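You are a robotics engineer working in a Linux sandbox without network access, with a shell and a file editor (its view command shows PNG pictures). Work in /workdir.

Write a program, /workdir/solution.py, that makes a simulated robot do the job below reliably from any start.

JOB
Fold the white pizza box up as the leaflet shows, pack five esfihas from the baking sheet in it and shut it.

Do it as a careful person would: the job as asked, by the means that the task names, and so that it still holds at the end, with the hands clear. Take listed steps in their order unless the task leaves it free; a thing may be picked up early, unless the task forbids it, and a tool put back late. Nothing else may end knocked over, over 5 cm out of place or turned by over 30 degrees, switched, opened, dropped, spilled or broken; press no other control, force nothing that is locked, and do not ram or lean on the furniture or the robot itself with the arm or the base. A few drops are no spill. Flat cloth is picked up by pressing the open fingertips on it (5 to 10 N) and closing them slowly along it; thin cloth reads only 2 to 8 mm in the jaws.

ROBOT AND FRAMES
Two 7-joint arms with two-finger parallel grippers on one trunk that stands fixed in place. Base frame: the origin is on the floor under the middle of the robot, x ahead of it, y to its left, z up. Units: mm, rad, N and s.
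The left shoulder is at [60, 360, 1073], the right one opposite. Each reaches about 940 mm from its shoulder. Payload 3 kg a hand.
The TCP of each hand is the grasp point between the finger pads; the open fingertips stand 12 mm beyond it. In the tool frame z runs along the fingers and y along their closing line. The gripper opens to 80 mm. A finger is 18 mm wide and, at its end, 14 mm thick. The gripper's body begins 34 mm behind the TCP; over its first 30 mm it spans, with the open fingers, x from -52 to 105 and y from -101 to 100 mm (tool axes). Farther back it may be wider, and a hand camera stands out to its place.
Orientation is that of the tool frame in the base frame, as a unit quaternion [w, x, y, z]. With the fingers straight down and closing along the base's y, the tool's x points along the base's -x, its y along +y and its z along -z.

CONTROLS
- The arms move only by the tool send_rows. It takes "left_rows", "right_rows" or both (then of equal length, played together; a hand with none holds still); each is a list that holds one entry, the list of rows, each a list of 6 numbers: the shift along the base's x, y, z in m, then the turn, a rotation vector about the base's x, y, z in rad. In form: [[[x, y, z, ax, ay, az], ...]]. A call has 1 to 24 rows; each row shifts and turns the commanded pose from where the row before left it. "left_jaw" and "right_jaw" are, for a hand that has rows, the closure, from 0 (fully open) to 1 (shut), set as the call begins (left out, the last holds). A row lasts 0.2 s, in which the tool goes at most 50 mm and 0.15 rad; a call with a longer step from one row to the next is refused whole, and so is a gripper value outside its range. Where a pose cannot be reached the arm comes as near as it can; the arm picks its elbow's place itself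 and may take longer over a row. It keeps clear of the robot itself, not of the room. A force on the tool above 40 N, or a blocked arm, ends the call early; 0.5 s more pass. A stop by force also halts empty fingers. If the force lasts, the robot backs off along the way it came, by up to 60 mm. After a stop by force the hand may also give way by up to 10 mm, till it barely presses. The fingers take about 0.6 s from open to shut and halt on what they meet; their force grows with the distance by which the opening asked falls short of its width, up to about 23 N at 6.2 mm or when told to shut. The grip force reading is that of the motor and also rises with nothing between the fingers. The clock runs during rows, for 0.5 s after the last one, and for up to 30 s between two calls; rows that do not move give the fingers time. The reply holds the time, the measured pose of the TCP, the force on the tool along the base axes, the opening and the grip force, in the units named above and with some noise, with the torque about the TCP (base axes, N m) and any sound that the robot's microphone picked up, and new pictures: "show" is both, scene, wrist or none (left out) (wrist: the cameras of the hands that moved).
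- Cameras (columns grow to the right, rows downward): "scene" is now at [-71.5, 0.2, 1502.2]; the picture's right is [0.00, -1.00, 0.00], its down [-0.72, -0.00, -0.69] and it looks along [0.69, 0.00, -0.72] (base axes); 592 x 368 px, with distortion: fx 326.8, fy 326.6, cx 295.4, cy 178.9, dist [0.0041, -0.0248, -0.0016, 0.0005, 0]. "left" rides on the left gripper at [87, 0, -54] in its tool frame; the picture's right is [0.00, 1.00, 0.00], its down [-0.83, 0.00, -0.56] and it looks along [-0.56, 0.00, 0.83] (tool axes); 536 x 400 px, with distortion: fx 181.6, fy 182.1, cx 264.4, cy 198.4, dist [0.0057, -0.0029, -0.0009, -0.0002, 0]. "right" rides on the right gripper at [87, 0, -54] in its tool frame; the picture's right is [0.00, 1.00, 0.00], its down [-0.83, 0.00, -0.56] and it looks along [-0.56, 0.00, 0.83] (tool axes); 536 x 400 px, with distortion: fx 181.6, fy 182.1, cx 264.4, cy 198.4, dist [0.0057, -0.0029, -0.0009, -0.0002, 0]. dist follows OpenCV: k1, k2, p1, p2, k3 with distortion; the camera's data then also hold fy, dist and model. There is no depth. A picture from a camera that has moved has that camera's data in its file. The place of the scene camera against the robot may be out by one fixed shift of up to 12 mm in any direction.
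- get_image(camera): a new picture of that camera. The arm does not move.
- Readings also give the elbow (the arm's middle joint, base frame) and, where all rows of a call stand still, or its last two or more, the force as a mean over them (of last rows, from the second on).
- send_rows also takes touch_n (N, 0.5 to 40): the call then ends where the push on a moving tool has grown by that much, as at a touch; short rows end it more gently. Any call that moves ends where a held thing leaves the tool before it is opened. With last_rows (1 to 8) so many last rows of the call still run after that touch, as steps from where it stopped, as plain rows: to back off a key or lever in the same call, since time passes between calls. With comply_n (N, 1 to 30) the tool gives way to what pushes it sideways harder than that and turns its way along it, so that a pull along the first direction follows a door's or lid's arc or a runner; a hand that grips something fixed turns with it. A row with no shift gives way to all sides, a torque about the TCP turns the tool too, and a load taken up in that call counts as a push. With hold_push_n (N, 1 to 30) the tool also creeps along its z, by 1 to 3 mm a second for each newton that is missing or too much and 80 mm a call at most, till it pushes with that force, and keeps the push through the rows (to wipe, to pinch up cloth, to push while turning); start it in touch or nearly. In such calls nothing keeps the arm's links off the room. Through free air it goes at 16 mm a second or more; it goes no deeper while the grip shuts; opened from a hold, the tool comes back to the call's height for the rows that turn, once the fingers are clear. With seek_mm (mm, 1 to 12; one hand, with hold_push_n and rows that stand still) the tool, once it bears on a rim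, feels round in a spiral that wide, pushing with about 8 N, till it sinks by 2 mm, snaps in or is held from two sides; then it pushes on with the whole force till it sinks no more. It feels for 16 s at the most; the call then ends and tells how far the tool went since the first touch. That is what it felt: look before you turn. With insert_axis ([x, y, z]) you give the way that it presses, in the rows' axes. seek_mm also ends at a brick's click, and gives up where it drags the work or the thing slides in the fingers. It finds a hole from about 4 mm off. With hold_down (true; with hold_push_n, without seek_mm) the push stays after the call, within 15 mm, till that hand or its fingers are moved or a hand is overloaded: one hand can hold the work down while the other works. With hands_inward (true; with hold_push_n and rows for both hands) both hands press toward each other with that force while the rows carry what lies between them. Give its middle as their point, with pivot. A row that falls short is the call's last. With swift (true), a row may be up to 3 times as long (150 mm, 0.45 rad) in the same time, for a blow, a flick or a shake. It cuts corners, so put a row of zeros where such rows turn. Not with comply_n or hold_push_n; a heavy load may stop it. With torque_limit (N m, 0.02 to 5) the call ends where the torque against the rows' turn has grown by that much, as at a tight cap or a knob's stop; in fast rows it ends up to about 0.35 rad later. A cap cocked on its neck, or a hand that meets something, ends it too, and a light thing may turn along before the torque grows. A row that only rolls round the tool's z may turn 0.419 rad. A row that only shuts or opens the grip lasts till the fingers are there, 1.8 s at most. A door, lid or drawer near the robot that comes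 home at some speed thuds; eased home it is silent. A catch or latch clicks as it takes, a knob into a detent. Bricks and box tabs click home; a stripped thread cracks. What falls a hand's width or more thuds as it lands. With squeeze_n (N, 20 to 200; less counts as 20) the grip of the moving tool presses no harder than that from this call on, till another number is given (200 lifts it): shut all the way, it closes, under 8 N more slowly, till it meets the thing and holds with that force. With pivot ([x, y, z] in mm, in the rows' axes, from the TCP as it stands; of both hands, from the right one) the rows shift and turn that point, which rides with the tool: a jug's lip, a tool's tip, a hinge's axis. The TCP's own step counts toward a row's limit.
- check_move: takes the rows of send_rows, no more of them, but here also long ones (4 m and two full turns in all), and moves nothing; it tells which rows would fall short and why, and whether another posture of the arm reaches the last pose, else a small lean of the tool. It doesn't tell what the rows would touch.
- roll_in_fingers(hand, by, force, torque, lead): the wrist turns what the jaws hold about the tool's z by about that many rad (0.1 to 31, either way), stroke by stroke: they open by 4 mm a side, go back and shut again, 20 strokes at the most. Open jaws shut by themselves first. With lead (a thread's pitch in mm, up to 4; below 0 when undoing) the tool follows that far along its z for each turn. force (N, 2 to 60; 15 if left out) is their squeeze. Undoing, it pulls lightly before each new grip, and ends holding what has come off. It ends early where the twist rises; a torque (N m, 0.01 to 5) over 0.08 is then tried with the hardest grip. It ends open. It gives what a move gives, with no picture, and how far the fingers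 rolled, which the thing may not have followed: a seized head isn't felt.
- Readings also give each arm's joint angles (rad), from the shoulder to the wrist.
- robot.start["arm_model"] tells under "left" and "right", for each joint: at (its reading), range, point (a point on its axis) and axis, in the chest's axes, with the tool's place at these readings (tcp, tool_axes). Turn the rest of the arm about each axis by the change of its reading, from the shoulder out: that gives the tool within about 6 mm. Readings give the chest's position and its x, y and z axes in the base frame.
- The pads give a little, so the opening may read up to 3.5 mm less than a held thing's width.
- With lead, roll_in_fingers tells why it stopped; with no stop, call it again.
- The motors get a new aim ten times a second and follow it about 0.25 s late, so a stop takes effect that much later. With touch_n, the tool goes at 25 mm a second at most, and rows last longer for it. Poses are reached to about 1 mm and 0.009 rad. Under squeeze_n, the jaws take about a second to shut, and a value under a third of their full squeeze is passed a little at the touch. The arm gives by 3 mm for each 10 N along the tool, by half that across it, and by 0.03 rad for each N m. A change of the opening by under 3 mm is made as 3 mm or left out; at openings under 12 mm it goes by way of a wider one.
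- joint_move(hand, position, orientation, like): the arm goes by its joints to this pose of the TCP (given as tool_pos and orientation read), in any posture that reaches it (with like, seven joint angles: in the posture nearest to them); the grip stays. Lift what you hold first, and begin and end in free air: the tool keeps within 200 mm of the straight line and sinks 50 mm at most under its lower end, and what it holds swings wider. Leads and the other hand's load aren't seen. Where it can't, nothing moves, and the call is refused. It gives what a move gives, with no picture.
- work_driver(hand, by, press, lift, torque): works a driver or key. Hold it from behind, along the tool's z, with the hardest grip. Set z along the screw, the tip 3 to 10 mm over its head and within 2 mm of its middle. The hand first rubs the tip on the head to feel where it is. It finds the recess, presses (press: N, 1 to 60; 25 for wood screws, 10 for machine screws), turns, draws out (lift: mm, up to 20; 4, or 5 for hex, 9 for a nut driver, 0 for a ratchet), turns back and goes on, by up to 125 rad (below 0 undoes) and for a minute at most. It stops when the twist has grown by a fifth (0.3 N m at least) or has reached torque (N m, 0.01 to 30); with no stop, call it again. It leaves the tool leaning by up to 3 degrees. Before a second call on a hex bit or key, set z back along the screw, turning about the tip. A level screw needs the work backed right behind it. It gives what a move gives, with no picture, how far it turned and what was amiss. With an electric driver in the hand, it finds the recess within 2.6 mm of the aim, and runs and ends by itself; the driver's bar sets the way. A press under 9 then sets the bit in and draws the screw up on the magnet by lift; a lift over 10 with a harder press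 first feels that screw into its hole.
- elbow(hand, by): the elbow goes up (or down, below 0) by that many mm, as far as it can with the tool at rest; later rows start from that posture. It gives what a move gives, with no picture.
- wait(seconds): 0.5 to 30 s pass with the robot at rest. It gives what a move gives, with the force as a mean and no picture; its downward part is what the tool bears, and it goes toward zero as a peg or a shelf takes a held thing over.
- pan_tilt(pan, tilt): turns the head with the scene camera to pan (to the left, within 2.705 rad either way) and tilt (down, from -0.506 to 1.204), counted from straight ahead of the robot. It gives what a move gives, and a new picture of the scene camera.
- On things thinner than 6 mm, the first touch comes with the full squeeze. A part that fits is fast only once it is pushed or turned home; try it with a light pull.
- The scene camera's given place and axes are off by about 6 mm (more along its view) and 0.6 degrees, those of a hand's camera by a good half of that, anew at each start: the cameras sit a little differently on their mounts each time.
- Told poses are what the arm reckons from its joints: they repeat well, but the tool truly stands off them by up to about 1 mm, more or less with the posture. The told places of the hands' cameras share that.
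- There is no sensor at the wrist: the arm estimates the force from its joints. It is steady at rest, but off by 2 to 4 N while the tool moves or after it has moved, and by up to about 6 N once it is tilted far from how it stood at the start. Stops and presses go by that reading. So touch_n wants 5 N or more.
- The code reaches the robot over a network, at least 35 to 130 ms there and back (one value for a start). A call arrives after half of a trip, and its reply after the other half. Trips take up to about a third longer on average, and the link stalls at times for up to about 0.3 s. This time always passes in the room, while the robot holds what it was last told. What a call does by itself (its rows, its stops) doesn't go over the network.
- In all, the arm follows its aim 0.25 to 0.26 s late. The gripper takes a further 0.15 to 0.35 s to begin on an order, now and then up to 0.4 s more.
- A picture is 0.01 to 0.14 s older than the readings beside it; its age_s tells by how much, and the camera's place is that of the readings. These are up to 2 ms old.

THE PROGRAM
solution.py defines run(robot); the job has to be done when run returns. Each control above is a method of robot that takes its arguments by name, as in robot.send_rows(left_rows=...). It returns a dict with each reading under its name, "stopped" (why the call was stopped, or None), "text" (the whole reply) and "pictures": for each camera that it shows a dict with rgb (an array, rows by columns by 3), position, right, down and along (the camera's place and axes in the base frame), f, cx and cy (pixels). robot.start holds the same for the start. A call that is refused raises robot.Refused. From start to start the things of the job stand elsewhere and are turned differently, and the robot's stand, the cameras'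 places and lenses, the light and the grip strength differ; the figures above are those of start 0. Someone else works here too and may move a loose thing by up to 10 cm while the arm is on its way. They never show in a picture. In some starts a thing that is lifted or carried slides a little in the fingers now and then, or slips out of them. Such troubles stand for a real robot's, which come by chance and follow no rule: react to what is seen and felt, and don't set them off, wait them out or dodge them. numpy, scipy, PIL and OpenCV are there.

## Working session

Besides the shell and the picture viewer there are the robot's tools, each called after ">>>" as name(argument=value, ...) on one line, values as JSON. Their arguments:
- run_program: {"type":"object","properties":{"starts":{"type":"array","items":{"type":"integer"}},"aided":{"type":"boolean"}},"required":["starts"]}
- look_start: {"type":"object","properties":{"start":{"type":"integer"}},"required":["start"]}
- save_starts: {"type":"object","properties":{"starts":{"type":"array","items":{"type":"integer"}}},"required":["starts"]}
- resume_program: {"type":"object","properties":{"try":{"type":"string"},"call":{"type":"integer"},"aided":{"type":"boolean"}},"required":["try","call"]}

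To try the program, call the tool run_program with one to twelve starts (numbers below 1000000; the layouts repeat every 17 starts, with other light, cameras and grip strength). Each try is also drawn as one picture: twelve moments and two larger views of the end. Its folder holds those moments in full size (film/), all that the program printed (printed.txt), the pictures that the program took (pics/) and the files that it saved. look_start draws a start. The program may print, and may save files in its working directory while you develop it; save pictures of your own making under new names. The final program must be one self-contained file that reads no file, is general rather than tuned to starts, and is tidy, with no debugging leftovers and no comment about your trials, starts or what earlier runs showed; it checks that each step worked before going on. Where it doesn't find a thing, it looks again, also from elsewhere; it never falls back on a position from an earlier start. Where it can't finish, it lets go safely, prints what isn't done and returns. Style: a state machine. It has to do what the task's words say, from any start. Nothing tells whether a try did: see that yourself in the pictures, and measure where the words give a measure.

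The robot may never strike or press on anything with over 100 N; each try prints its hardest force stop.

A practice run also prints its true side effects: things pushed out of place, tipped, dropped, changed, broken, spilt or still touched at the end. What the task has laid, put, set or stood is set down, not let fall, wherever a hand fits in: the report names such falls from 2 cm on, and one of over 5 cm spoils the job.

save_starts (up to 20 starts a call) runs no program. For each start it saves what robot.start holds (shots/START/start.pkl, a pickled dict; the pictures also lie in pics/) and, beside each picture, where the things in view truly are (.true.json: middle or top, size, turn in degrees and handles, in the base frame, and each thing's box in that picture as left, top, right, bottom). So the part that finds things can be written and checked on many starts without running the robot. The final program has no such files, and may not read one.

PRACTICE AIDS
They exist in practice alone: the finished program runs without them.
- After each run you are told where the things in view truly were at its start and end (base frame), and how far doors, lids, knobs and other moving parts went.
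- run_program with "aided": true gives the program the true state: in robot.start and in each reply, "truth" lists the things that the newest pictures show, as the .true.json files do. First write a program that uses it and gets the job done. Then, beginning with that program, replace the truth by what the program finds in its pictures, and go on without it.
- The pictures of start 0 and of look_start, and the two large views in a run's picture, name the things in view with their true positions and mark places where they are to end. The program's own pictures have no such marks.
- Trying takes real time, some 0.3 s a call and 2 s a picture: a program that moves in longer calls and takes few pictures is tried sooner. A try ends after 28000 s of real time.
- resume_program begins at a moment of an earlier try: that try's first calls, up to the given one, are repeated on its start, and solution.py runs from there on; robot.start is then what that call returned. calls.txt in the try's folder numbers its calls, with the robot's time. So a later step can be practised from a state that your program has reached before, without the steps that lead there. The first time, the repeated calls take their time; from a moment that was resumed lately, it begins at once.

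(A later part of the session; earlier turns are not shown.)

```bash
cd /workdir && ls && cat build.sh && wc -l src/*
```

```text
__pycache__
build.sh
dry.py
e.py
ed.py
ik.py
lib.py
lib2.py
mk.sh
mont.py
ov.py
pics
runs
shots
solution.py
src
src_ctx10
src_ctx6
src_ctx8
src_ctx9
start0
steps.py
steps2.py
steps2_064.py
t1.py
t2.py
t3.py
t4.py
t5.py
t6.py
t7.py
t8.py
tmp
tv.py
vis.py
xp.sh
#!/bin/bash
# ./build.sh final | ./build.sh dev [STOP|-] [state.pkl]
cd /workdir; cat src/[a-e]_*.py > solution.py
if [ "$1" = dev ]; then cat src/z_dev.py >> solution.py
python3 - "$2" "$3" >> solution.py <<'P'
import sys
print('STOP=%r'%sys.argv[1]); print('RESUME=%r'%(open(sys.argv[2],'rb').read() if sys.argv[2] else None))
P
fi; python3 -c "import ast;ast.parse(open('/workdir/solution.py').read())" && wc -l solution.py
   95 src/a_geom.py
  148 src/b_model.py
  382 src/c_vision.py
  195 src/d_arms.py
 1030 src/e_job.py
  106 src/z_dev.py
 1956 total
```

```bash
cd /workdir && cat src/e_job.py | sed -n 1,520p
```

```text
# ---------------------------------------------------------------------------------------------
# Poses of the hands on the box

SIDE = {RIGHT: 'near', LEFT: 'far'}
AXIS = CARD / 2
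HEEL = {hand: vec(0, 100 * sign, -43) for hand, sign in SIGN.items()}
HEEL_SINK = 2.9


def heel_on(box, hand, height):
    """A hand that leans out so far that the heel of its body bears on the flat blank."""
    spot = (-50, -135) if hand == RIGHT else (-45, 310)
    return box.tip((*spot, height), hand_down(180, lean_y=38 * SIGN[hand]), HEEL[hand])


def side_grip(box, hand, angle, depth):
    """A hand on its side wall, which stands at that angle; the fingertips `depth` from the crease."""
    sign = SIGN[hand]
    return box.tip((sign * (HALF_X + depth * cosd(angle)), 0, AXIS + depth * sind(angle)),
                   hand_down(90 * sign, sign * (90 - angle)))


def side_finger(box, hand, inward, up):
    """Shut fingers outside their side wall, their inner edge so far in and up from the crease."""
    sign = SIGN[hand]
    return box.tip((sign * (HALF_X + 9 - inward), -35, AXIS + up), hand_down(90 - 90 * sign))


def front_grip(box, height=15):
    """The right hand astride the double front wall."""
    return box.tip((-57, -98.3, height), hand_down(180))


def pitched(box, angle):
    return box.turned((0, -103, 0), X, angle)


def behind(radius, angle):
    """A point at that distance and elevation from the back wall's crease."""
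    return vec(0, HALF_Y + radius * cosd(angle), AXIS + radius * sind(angle))


def backhand(box, point):
    """The open left hand, leaning back, with the back of its front finger at the point."""
    return box.tip(point, hand_down(180, lean_y=48), (0, -FULL_GAP / 2 - FINGER, 12))


def flap_grip(box, lid_angle, angle, back=0):
    """The left hand on the flap, with the lid at one elevation and the flap at another."""
    point = behind(WALL + LID_LENGTH, lid_angle) + (14 + back) * vec(0, cosd(angle), sind(angle))
    return box.tip(point, hand_down(180, lean_y=90 - angle))


def wing_grip(lid, sign, angle, back=0):
    """The left hand on a wing that stands at that angle; `lid` is the frame of the flat blank's lid."""
    out = vec(sign * cosd(angle), 0, sind(angle))
    z_axis, x_axis = -cosd(20) * out - sind(20) * Y, cosd(20) * Y - sind(20) * out
    return lid.tip(vec(sign * LID_HALF, 253, AXIS) + 14 * out - back * z_axis,
                   np.c_[x_axis, np.cross(z_axis, x_axis), z_axis])


def shoehorn(box, y, z, lean):
    """The right hand before the box, the foremost corner of its fingertips at y, the lowest at z."""
    return box.tip((0, y - 6 * cosd(lean) - 3 + 3 * sind(lean), z + 6 * sind(lean) + 3 - 3 * cosd(lean)),
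                   hand_down(270, lean_y=-lean))


def astride_lid(box, lean):
    """The open left hand with one finger behind the back wall and the other on the lid."""
    return box.tip((0, 104, 28), hand_down(180, lean_y=lean), (0, FULL_GAP / 2, 12))


# ---------------------------------------------------------------------------------------------
# The job

ESFIHAS = 5
USUAL_TABLE = 740
BLANK = edge_points([(-138, -151), (-91, -191), (91, -191), (138, -151), (138, 367), (-138, 367)], 10)[0]
TRAY = edge_points([(-115, -135), (115, -135), (115, 110), (-115, 110)], 10)[0]
WALLS = edge_points(rectangle(HALF_X, HALF_Y), 10)[0]
MOUNT_DOUBTS = {(camera, i): size * (6 if i < 3 else 0.6) for i in range(6)
                for camera, size in (('scene', 1), (LEFT, 0.55), (RIGHT, 0.55))}
LOCKED = {'front wall': 89, 'wall top': 81, 'inner wall': 99, 'near side': 88, 'far side': 88,
          'near front ear': 90, 'far front ear': 90}
SPOTS = [(44, 46), (-44, 46), (0, 2), (44, -42), (-44, -42)]

# For each state: what is still to do there, and the creases that it may have left half bent.
LID = ('back wall', 'lid')
STEPS = {
    'survey': ('finding the things', ()),
    'overhang': ('the sides', ()),
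    'calibrate': ('the sides', ()),
    'near_side': ('the sides', ('near side',)),
    'tidy_towel': ('the far side', ('near side',)),
    'put_back': ('the far side', ('near side',)),
    'far_side': ('the far side', ('near side', 'far side')),
    'far_ears': ('the ears', ('far side', 'near side', 'far front ear', 'far back ear')),
    'near_ears': ('the near ears', ('far side', 'near side', 'near front ear', 'near back ear')),
    'front_wall': ('the front wall', ('far side', 'near side', 'front wall')),
    'roll_over': ('the wall top', ('far side', 'near side', 'front wall')),
    'lock_tabs': ('the tabs', ('far side', 'near side', 'front wall')),
    'back_wall': ('the back wall', LID),
    'far_wing': ('the wings', (*LID, 'far wing')),
    'near_wing': ('the near wing', (*LID, 'near wing')),
    'flap': ('the flap', (*LID, 'flap')),
    'iron_far_wing': ('the wings', LID),
    'iron_near_wing': ('the near wing', LID),
    'raise_lid': ('the back wall', LID),
    'pack': ('the packing', ()),
    'shut_lid': ('the shutting', LID),
}
MOST_VISITS = {'overhang': 14, 'calibrate': 8, 'pack': 20, 'regroup': 24}


class Job:
    """A state machine: each state does one step, checks it, and returns the next state."""

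    def __init__(self, robot):
        self.arms = Arms(robot)
        self.box = {'x': 650, 'y': 200, 'z': USUAL_TABLE, 'yaw': 0, 'pitch': 0, 'roll': 0,
                    **dict.fromkeys(CREASES, 0)}
        self.table = USUAL_TABLE
        self.edge = self.sheet = self.towel = self.first_look = self.views = None
        self.calibrated, self.locked, self.packed = False, {}, 0
        self.holder, self.pressing, self.rest = None, False, {}
        self.visits, self.step = Counter(), None

    def run(self, state='survey'):
        while state not in ('done', 'stuck'):
            self.visits[state] += 1
            if state != 'regroup':
                self.step = state
            try:
                too_often = self.visits[state] > MOST_VISITS.get(state, 5)
                state = 'stuck' if too_often else getattr(self, state)()
            except Setback as setback:
                print(f'{state}: {setback}')
                self.back_off()
                state = 'survey' if state == 'survey' else 'regroup'
        if state == 'stuck':
            self.back_off()
            print(f'Not done: {STEPS[self.step][0]}, and all that comes after.')

    # ----- Seeing

    @property
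    def frame(self):
        return Frame.level(self.box['x'], self.box['y'], self.table, self.box['yaw'])

    def expect(self, frame=None, angles=None):
        """Notes where the box and its panels ought to be by now."""
        if frame is not None:
            self.box.update(x=frame.origin[0], y=frame.origin[1], z=frame.origin[2], yaw=frame.yaw,
                            pitch=0, roll=0)
        self.box.update(angles or {})

    def look(self, *creases, doubts=PLACE, reach=130, or_else=None):
        """Finds the box anew, and measures those creases. Tells how far off it was expected.

        `or_else` gives other angles that the panels may well have.
        """
        views = self.arms.views(*[hand for hand in SHOULDER if hand != self.holder])
        free = [name for name in BIG_PANELS if name not in self.locked]
        doubts = {**{name: 6 for name in free if self.box[name] > 3}, **doubts}

        def better(box, guess, reach, swing):
            return max(box, search_box(guess, views, reach, swing, doubts),
                       key=lambda fit: merit(fit, views))

        box = search_box(self.box, views, 16, 5, doubts)
        if or_else:
            box = better(box, {**self.box, **or_else}, 16, 5)
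        if agreement(box, views) < 0.45:
            views += self.arms.views('scene')
        if agreement(box, views) < 0.45 or not self.holder:
            box = better(box, self.box, reach, reach / 4)
        for name in creases:
            box = scan_crease(box, views, name)
        if creases:
            doubts.update({name: 6 for name in creases if name in BIG_PANELS})
            box = fit_box(box, views, doubts, reach=2.5)
        self.views = views
        if agreement(box, views) < 0.33:
            raise Setback('the box is not seen where it should be')
        before, self.box = self.frame, box
        return self.frame.apart(before, TRAY)

    def require(self, name, low, high=125):
        if not low <= self.box[name] <= high:
            raise Setback(f'the {name} stands at {self.box[name]:.0f} degrees')

    def hover(self, hand, point, heading, lean_x=0, lean_y=0):
        """Takes a free hand to, or near, a place over the box from which its camera can look on."""
        goal = self.frame.tip(point, hand_down(heading, lean_x, lean_y))
        if goal.apart(self.arms.pose(hand), 100 * np.eye(3)) > 10:
            with suppress(Shortfall):
                self.arms.travel({hand: goal}, self.table + point[2], {hand: FULL_GAP})

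    def watch_far(self):
        self.hover(LEFT, (90, -30, 160), 0, lean_x=10)

    def watch_front(self):
        self.hover(RIGHT, (-65, -50, 150), 180, lean_x=-10)

    def watch_lid(self):
        self.hover(LEFT, (20, 190, 260), 180, lean_x=15)

    def view_table(self, dx=0, dy=0):
        self.arms.travel({hand: Frame((550 + dx, y + dy, self.table + 320), hand_down(180, 12))
                          for hand, y in ((LEFT, 300), (RIGHT, -120))}, self.table + 250,
                         dict.fromkeys(SHOULDER, FULL_GAP))
        return self.arms.views('scene', LEFT, RIGHT)

    def find_esfihas(self, views, box):
        x = self.edge.origin[0]
        return find_esfihas(views, box, self.table + SHEET_FLOOR,
                            np.arange(x - 12, x + 480, 3.0), np.arange(-480, 480, 3.0))

    def map_table(self, views, box):
        """Finds the table's edge, the baking sheet, and the towel if that lies on the blank."""
        self.edge = find_table_edge(views, box, self.table)
        esfihas = self.find_esfihas(views, box)
        if len(esfihas) < ESFIHAS:
            return False
        self.sheet = find_sheet(views, self.table, np.median(esfihas, axis=0))
        checks = find_checks(views[1], self.sheet)
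        middle = BOX.frames(box)['base'].sub((0, 88, 0))
        touches = np.sum(beyond(checks, middle, (138, 279)) < 25) > 10 + 0.05 * len(checks)
        self.towel = checks.mean(axis=0) if touches else None
        return True

    def free_place(self, x, yaw, outline, lowest, start=None):
        """The place at that x, from y = lowest on, to which the box can go without meeting the sheet."""
        def room(frame):
            return beyond(frame.world(outline), self.sheet, SHEET_HALF).min()

        for y in np.arange(lowest, lowest + 200, 5):
            goal = Frame.level(x, y, self.table, yaw + self.edge.yaw)
            way = [start.towards(goal, share) for share in np.linspace(0.1, 1, 10)] if start else []
            if room(goal) >= 18 and all(room(frame) >= min(18, room(start) - 1) for frame in way):
                break
        return goal

    def from_edge(self, distance):
        return self.edge.world((distance, 220 - self.edge.origin[1], 0))[0]

    def work_place(self):
        """Where both hands reach all round the front of the blank."""
        x = max(538, self.from_edge(110))
        place = self.free_place(x, 45, BLANK, 220, self.frame)
        return place if place.origin[1] < 242 else self.free_place(x, 39, BLANK, 220, self.frame)

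    def home_place(self, yaw=0, nearest=560):
        """Where the left hand reaches all round the lid."""
        return self.free_place(max(nearest, self.from_edge(125)), yaw, TRAY, 200)

    # ----- Holding

    def take_side(self, hand, y, height):
        """Grips a side wall that has been folded up, and draws it upright."""
        box, sign, upright = self.frame, SIGN[hand], hand_down(90 * SIGN[hand])
        self.arms.travel({hand: box.tip((112 * sign, y, 90), upright)}, self.table + 100, {hand: 52})
        self.arms.go(hand, box.tip((112 * sign, y, height + 6.5), upright))
        self.arms.go(hand, box.tip((HALF_X * sign, y, height), upright))
        self.close_on(hand)

    def close_on(self, hand, thinnest=1.5, thickest=12):
        """Shuts the hand on card, which may at first lie aslant between the pads."""
        self.arms.shut(hand)
        self.check_grip(hand, thinnest, thickest)

    def check_grip(self, hand, thinnest=1.5, thickest=7):
        if not thinnest <= self.arms.gap(hand) <= thickest:
            raise Setback(f'the {hand} hand does not hold the card')

    def press(self, hand):
        """The hand presses the box on the table by the wall that it grips, and goes on doing so."""
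        self.arms.shift(hand, -3 * Z, step=4)
        self.arms.stay(hand, 6, hold_push_n=20, hold_down=True)
        self.holder, self.pressing = hand, True

    def ease(self, lift=12):
        """Ends the holding hand's press, in which it has crept down by an unknown way."""
        if self.pressing:
            self.pressing = False
            with suppress(Shortfall):
                self.arms.shift(self.holder, lift * Z)
            self.arms.sync(self.holder)

    def let_go(self, hand, gap=40, away=None):
        """Opens the hand and takes it away, straight back unless another way is given."""
        if hand == self.holder:
            self.ease(8)
            self.holder = None
        self.arms.open(hand, gap)
        self.arms.withdraw(hand, 65, away)

    def back_off(self):
        """Sets down what is held, lets go of it, and draws back the hands that are down low."""
        arms = self.arms
        rest = {hand: poses for hand, poses in self.rest.items() if arms.holds(hand)}
        if rest:
            with suppress(Setback):
                arms.move(rest, step=20, twist=5)
        for hand in sorted(SHOULDER, key=lambda hand: hand == self.holder):
            with suppress(Setback):
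                if hand == self.holder or 1.5 < arms.gap(hand) < 55:
                    self.let_go(hand, max(40, arms.gap(hand) + 8))
                elif arms.fingertips(hand)[2] < self.table + 140:
                    arms.withdraw(hand, 65)
        self.holder, self.pressing, self.rest = None, False, {}

    def hold_near(self):
        if self.holder != RIGHT:
            self.take_side(RIGHT, 0, 18)
            self.holder = RIGHT

    def hold_far(self):
        if self.holder != LEFT:
            other = self.holder
            self.take_side(LEFT, 55, 5.5)
            self.press(LEFT)
            self.expect(angles={'far side': 88})
            if other:
                self.let_go(other, away=self.frame.axes @ vec(-45, -10, 50))
                self.expect(angles={'near side': 53})

    def hold_front(self):
        if self.holder != RIGHT:
            self.arms.travel({RIGHT: front_grip(self.frame, 75)}, self.table + 90, {RIGHT: 34})
            self.arms.go(RIGHT, front_grip(self.frame), step=20)
            self.close_on(RIGHT, 6, 12)
            if self.holder:
                self.let_go(self.holder)
            self.holder = RIGHT

    def slide_to(self, goal):
        """Slides the tray there by its front wall."""
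        self.hold_front()
        self.watch_lid()
        self.ease()
        way = [self.frame.towards(goal, share).shifted(2 * Z) for share in (0, 0.33, 0.66, 1)]
        self.arms.go(RIGHT, *[front_grip(frame) for frame in way], front_grip(goal), step=20)
        self.check_grip(RIGHT, 6, 12)
        self.expect(goal)

    def hold_at(self, goal):
        """Holds the tray down at that place, and sees how its lid stands there."""
        if self.holder != RIGHT or self.frame.apart(goal, WALLS) > 15:
            self.slide_to(goal)
            self.press(RIGHT)
            self.watch_lid()
            self.look(*LID)

    def turn_to_work(self):
        """Slides the blank to the work place by its near side."""
        self.hold_near()
        start, goal = self.frame, self.work_place()
        self.arms.go(RIGHT, *[side_grip(start.towards(goal, share).shifted(z * Z), RIGHT, 78, 17)
                              for share, z in ((0, 2), (0.5, 2), (1, 2), (1, 0.5))],
                     step=15, twist=5)
        self.expect(goal, {'near side': 78})
        self.watch_far()
        self.look('far side')

    # ----- States

    def regroup(self):
        """After a setback: finds the box and measures its creases, then takes the step up again."""
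        shift = 70 * turn(Z, 130 * self.visits['regroup']) @ X
        x, y = np.clip(self.frame.origin[:2], (500, 120), (620, 330)) + shift[:2] * (0.4, 1)
        with suppress(Shortfall):
            self.arms.travel({LEFT: Frame((x, y + 210, self.table + 290), hand_down(180, 10, 12)),
                              RIGHT: Frame((x, y - 220, self.table + 230), hand_down(200, 0, -12))},
                             self.table + 200, dict.fromkeys(SHOULDER, FULL_GAP))
        self.box.update(z=self.table, pitch=0, roll=0)
        self.look(*STEPS[self.step][1], reach=200)
        if self.step in ('near_side', 'far_side'):
            if self.box['near side'] < 35:
                return 'overhang'
            return 'tidy_towel' if self.box['far side'] < 35 else 'far_ears'
        if self.step == 'lock_tabs' and self.arms.clicks >= 2 and self.box['front wall'] > 78:
            self.locked = LOCKED
            self.expect(angles=LOCKED)
            return 'back_wall'
        if self.step in ('near_ears', 'front_wall', 'roll_over', 'lock_tabs'):
            if self.frame.apart(self.work_place(), WALLS) > 25:
                self.turn_to_work()
        return 'roll_over' if self.step == 'lock_tabs' else self.step

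    def survey(self):
        """Finds the blank, the table's edge and the esfihas."""
        for shift in ((0, 0), (-60, 120), (60, -100)):
            views = self.view_table(*shift)
            box = search_box(self.box, views[:1], 270, 90, PLACE)
            box = fit_box(box, views, {**PLACE, **MOUNT_DOUBTS}, reach=8)
            if agreement(box, views) > 0.45:
                self.box = box
                if self.map_table(views, box):
                    self.first_look = views, dict(box)
                    return 'overhang'
            self.arms.mounts.clear()
        raise Setback('the blank and the esfihas were not all found')

    def overhang(self):
        """Drags the blank till its near side juts out over the table's edge.

        The first drag creeps, so that a towel which lies against the blank stays where it is.
        """
        arms, box = self.arms, self.frame
        goal = self.free_place(self.from_edge(90), 0, BLANK, 220, box)
        off = goal.local(box.origin)
        if (self.calibrated and -14 < off[0] < 7 and -12 < off[1] < 30
                and abs(wrapped(box.yaw - goal.yaw)) < 8):
            return 'near_side'

        def heels(frames, heights):
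            return {hand: [heel_on(frame, hand, heights[hand]) for frame in frames]
                    for hand in SHOULDER}

        def felt(hand):
            return arms.pose(hand).world(HEEL[hand])[2]

        arms.travel({hand: heel_on(box, hand, 100) for hand in SHOULDER}, self.table + 130,
                    dict.fromkeys(SHOULDER, 0))
        if self.look() > 25:
            return 'overhang'
        box = self.frame
        arms.move(heels([box], dict.fromkeys(SHOULDER, 25)))
        arms.sync(*SHOULDER)
        wanted = {hand: arms.force(hand)[2] + 7 for hand in SHOULDER}
        if arms.go(RIGHT, heel_on(box, RIGHT, -15), step=4, touch_n=6):
            raise Setback('the table was not felt')
        heights = dict.fromkeys(SHOULDER, felt(RIGHT) - self.table - 2)
        for _ in range(5):
            arms.move(heels([box], heights), step=6)
            missing = {hand: wanted[hand] - arms.force(hand)[2] for hand in SHOULDER}
            if max(map(abs, missing.values())) < 2:
                break
            heights = {hand: heights[hand] - np.clip(missing[hand] / 3, -3, 3) for hand in SHOULDER}
        table = np.mean([felt(hand) for hand in SHOULDER]) - HEEL_SINK - CARD
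        overshoot = min(0.4, 4 / goal.apart(box, BLANK))
        way = [box.towards(goal, share) for share in np.linspace(0, 1 + overshoot, 5)]
        arms.move(heels(way[1:], heights), step=7 if self.calibrated else 0.5)
        arms.move({hand: [heel_on(way[-1], hand, z) for z in (20, 100)] for hand in SHOULDER})
        self.table = table
        self.expect(Frame.level(*goal.origin[:2], table, goal.yaw))
        return 'calibrate'

    def calibrate(self):
        """Looks at the flat blank from several sides, to learn how the cameras sit on their mounts."""
        views = []
        for swing in (0, 180, 90)[2 * self.calibrated:]:
            box = Frame(self.frame.origin, np.eye(3))
            x = 50 * cosd(swing)
            self.arms.travel({LEFT: box.tip((x, 190, 210), hand_down(180 - swing, 0, 10)),
                              RIGHT: box.tip((x, -110, 190), hand_down(180 + swing, 0, -10))},
                             self.table + 150, dict.fromkeys(SHOULDER, FULL_GAP))
            self.look()
            views += self.views[:2]
        if not self.calibrated:
            views += self.arms.views('scene')
            self.box = fit_box(self.box, views, {**PLACE, **MOUNT_DOUBTS}, reach=6)
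            self.views = views
            if agreement(self.box, views) < 0.55:
                raise Setback('the pictures of the blank do not agree')
            self.map_table(*self.first_look)
            self.calibrated = True
        return 'overhang'

    def near_side(self):
        """Step 2, first half: grips the side that juts out and folds it up."""
        arms = self.arms
        arms.go(RIGHT, side_grip(self.frame, RIGHT, 60, 112), side_grip(self.frame, RIGHT, 35, 67),
                gap=72)
        arms.sync(RIGHT)
        if self.look() > 8:
            arms.go(RIGHT, side_grip(self.frame, RIGHT, 70, 170))
            return 'overhang'
        arms.go(RIGHT, side_grip(self.frame, RIGHT, 35, 12), step=25)
        self.close_on(RIGHT)
        self.holder = RIGHT
        back = self.frame.sub((25, 0, 0))
        for angles in ((50, 75, 42), (80, 108), (80, 55)):
            arms.go(RIGHT, *[side_grip(back.shifted(3 * Z), RIGHT, angle, 17) for angle in angles],
                    step=20, twist=7)
        self.check_grip(RIGHT)
        self.expect(back, {'near side': 55})
        return 'tidy_towel'

    def tidy_towel(self):
        """If the towel has come along with the blank, draws it gently back to its place."""
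        arms = self.arms
        if self.towel is None:
            return 'far_side'
        arms.travel({LEFT: Frame((600, 330, self.table + 290), hand_down(180, 8))},
                    self.table + 200, {LEFT: FULL_GAP})
        checks = find_checks(*arms.views(LEFT), self.sheet)
        if len(checks) < 20 or np.linalg.norm(self.towel - checks.mean(axis=0)) < 45:
            return 'far_side'
        if self.visits['tidy_towel'] > 2:
            return 'put_back'
        self.hold_near()
        start, end = (Frame((x, y, self.table + 24), hand_down(0, -30))
                      for x, y, _ in (checks.mean(axis=0), self.towel))
        arms.travel({LEFT: start.shifted(80 * Z)}, self.table + 150, {LEFT: 70})
        arms.go(LEFT, start, step=15)
        arms.shut(LEFT)
        arms.go(LEFT, start.shifted(12 * Z), end.shifted(12 * Z), step=4, touch_n=7)
        arms.open(LEFT, 70)
        arms.shift(LEFT, vec(-20, 0, 100), step=25)
        self.look()
        return 'tidy_towel'

    def put_back(self):
        """The towel will not come off without force, so the blank takes it back to its place."""
        print('The towel is caught on the card.')
        self.hold_near()
        first = self.first_look[1]
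```

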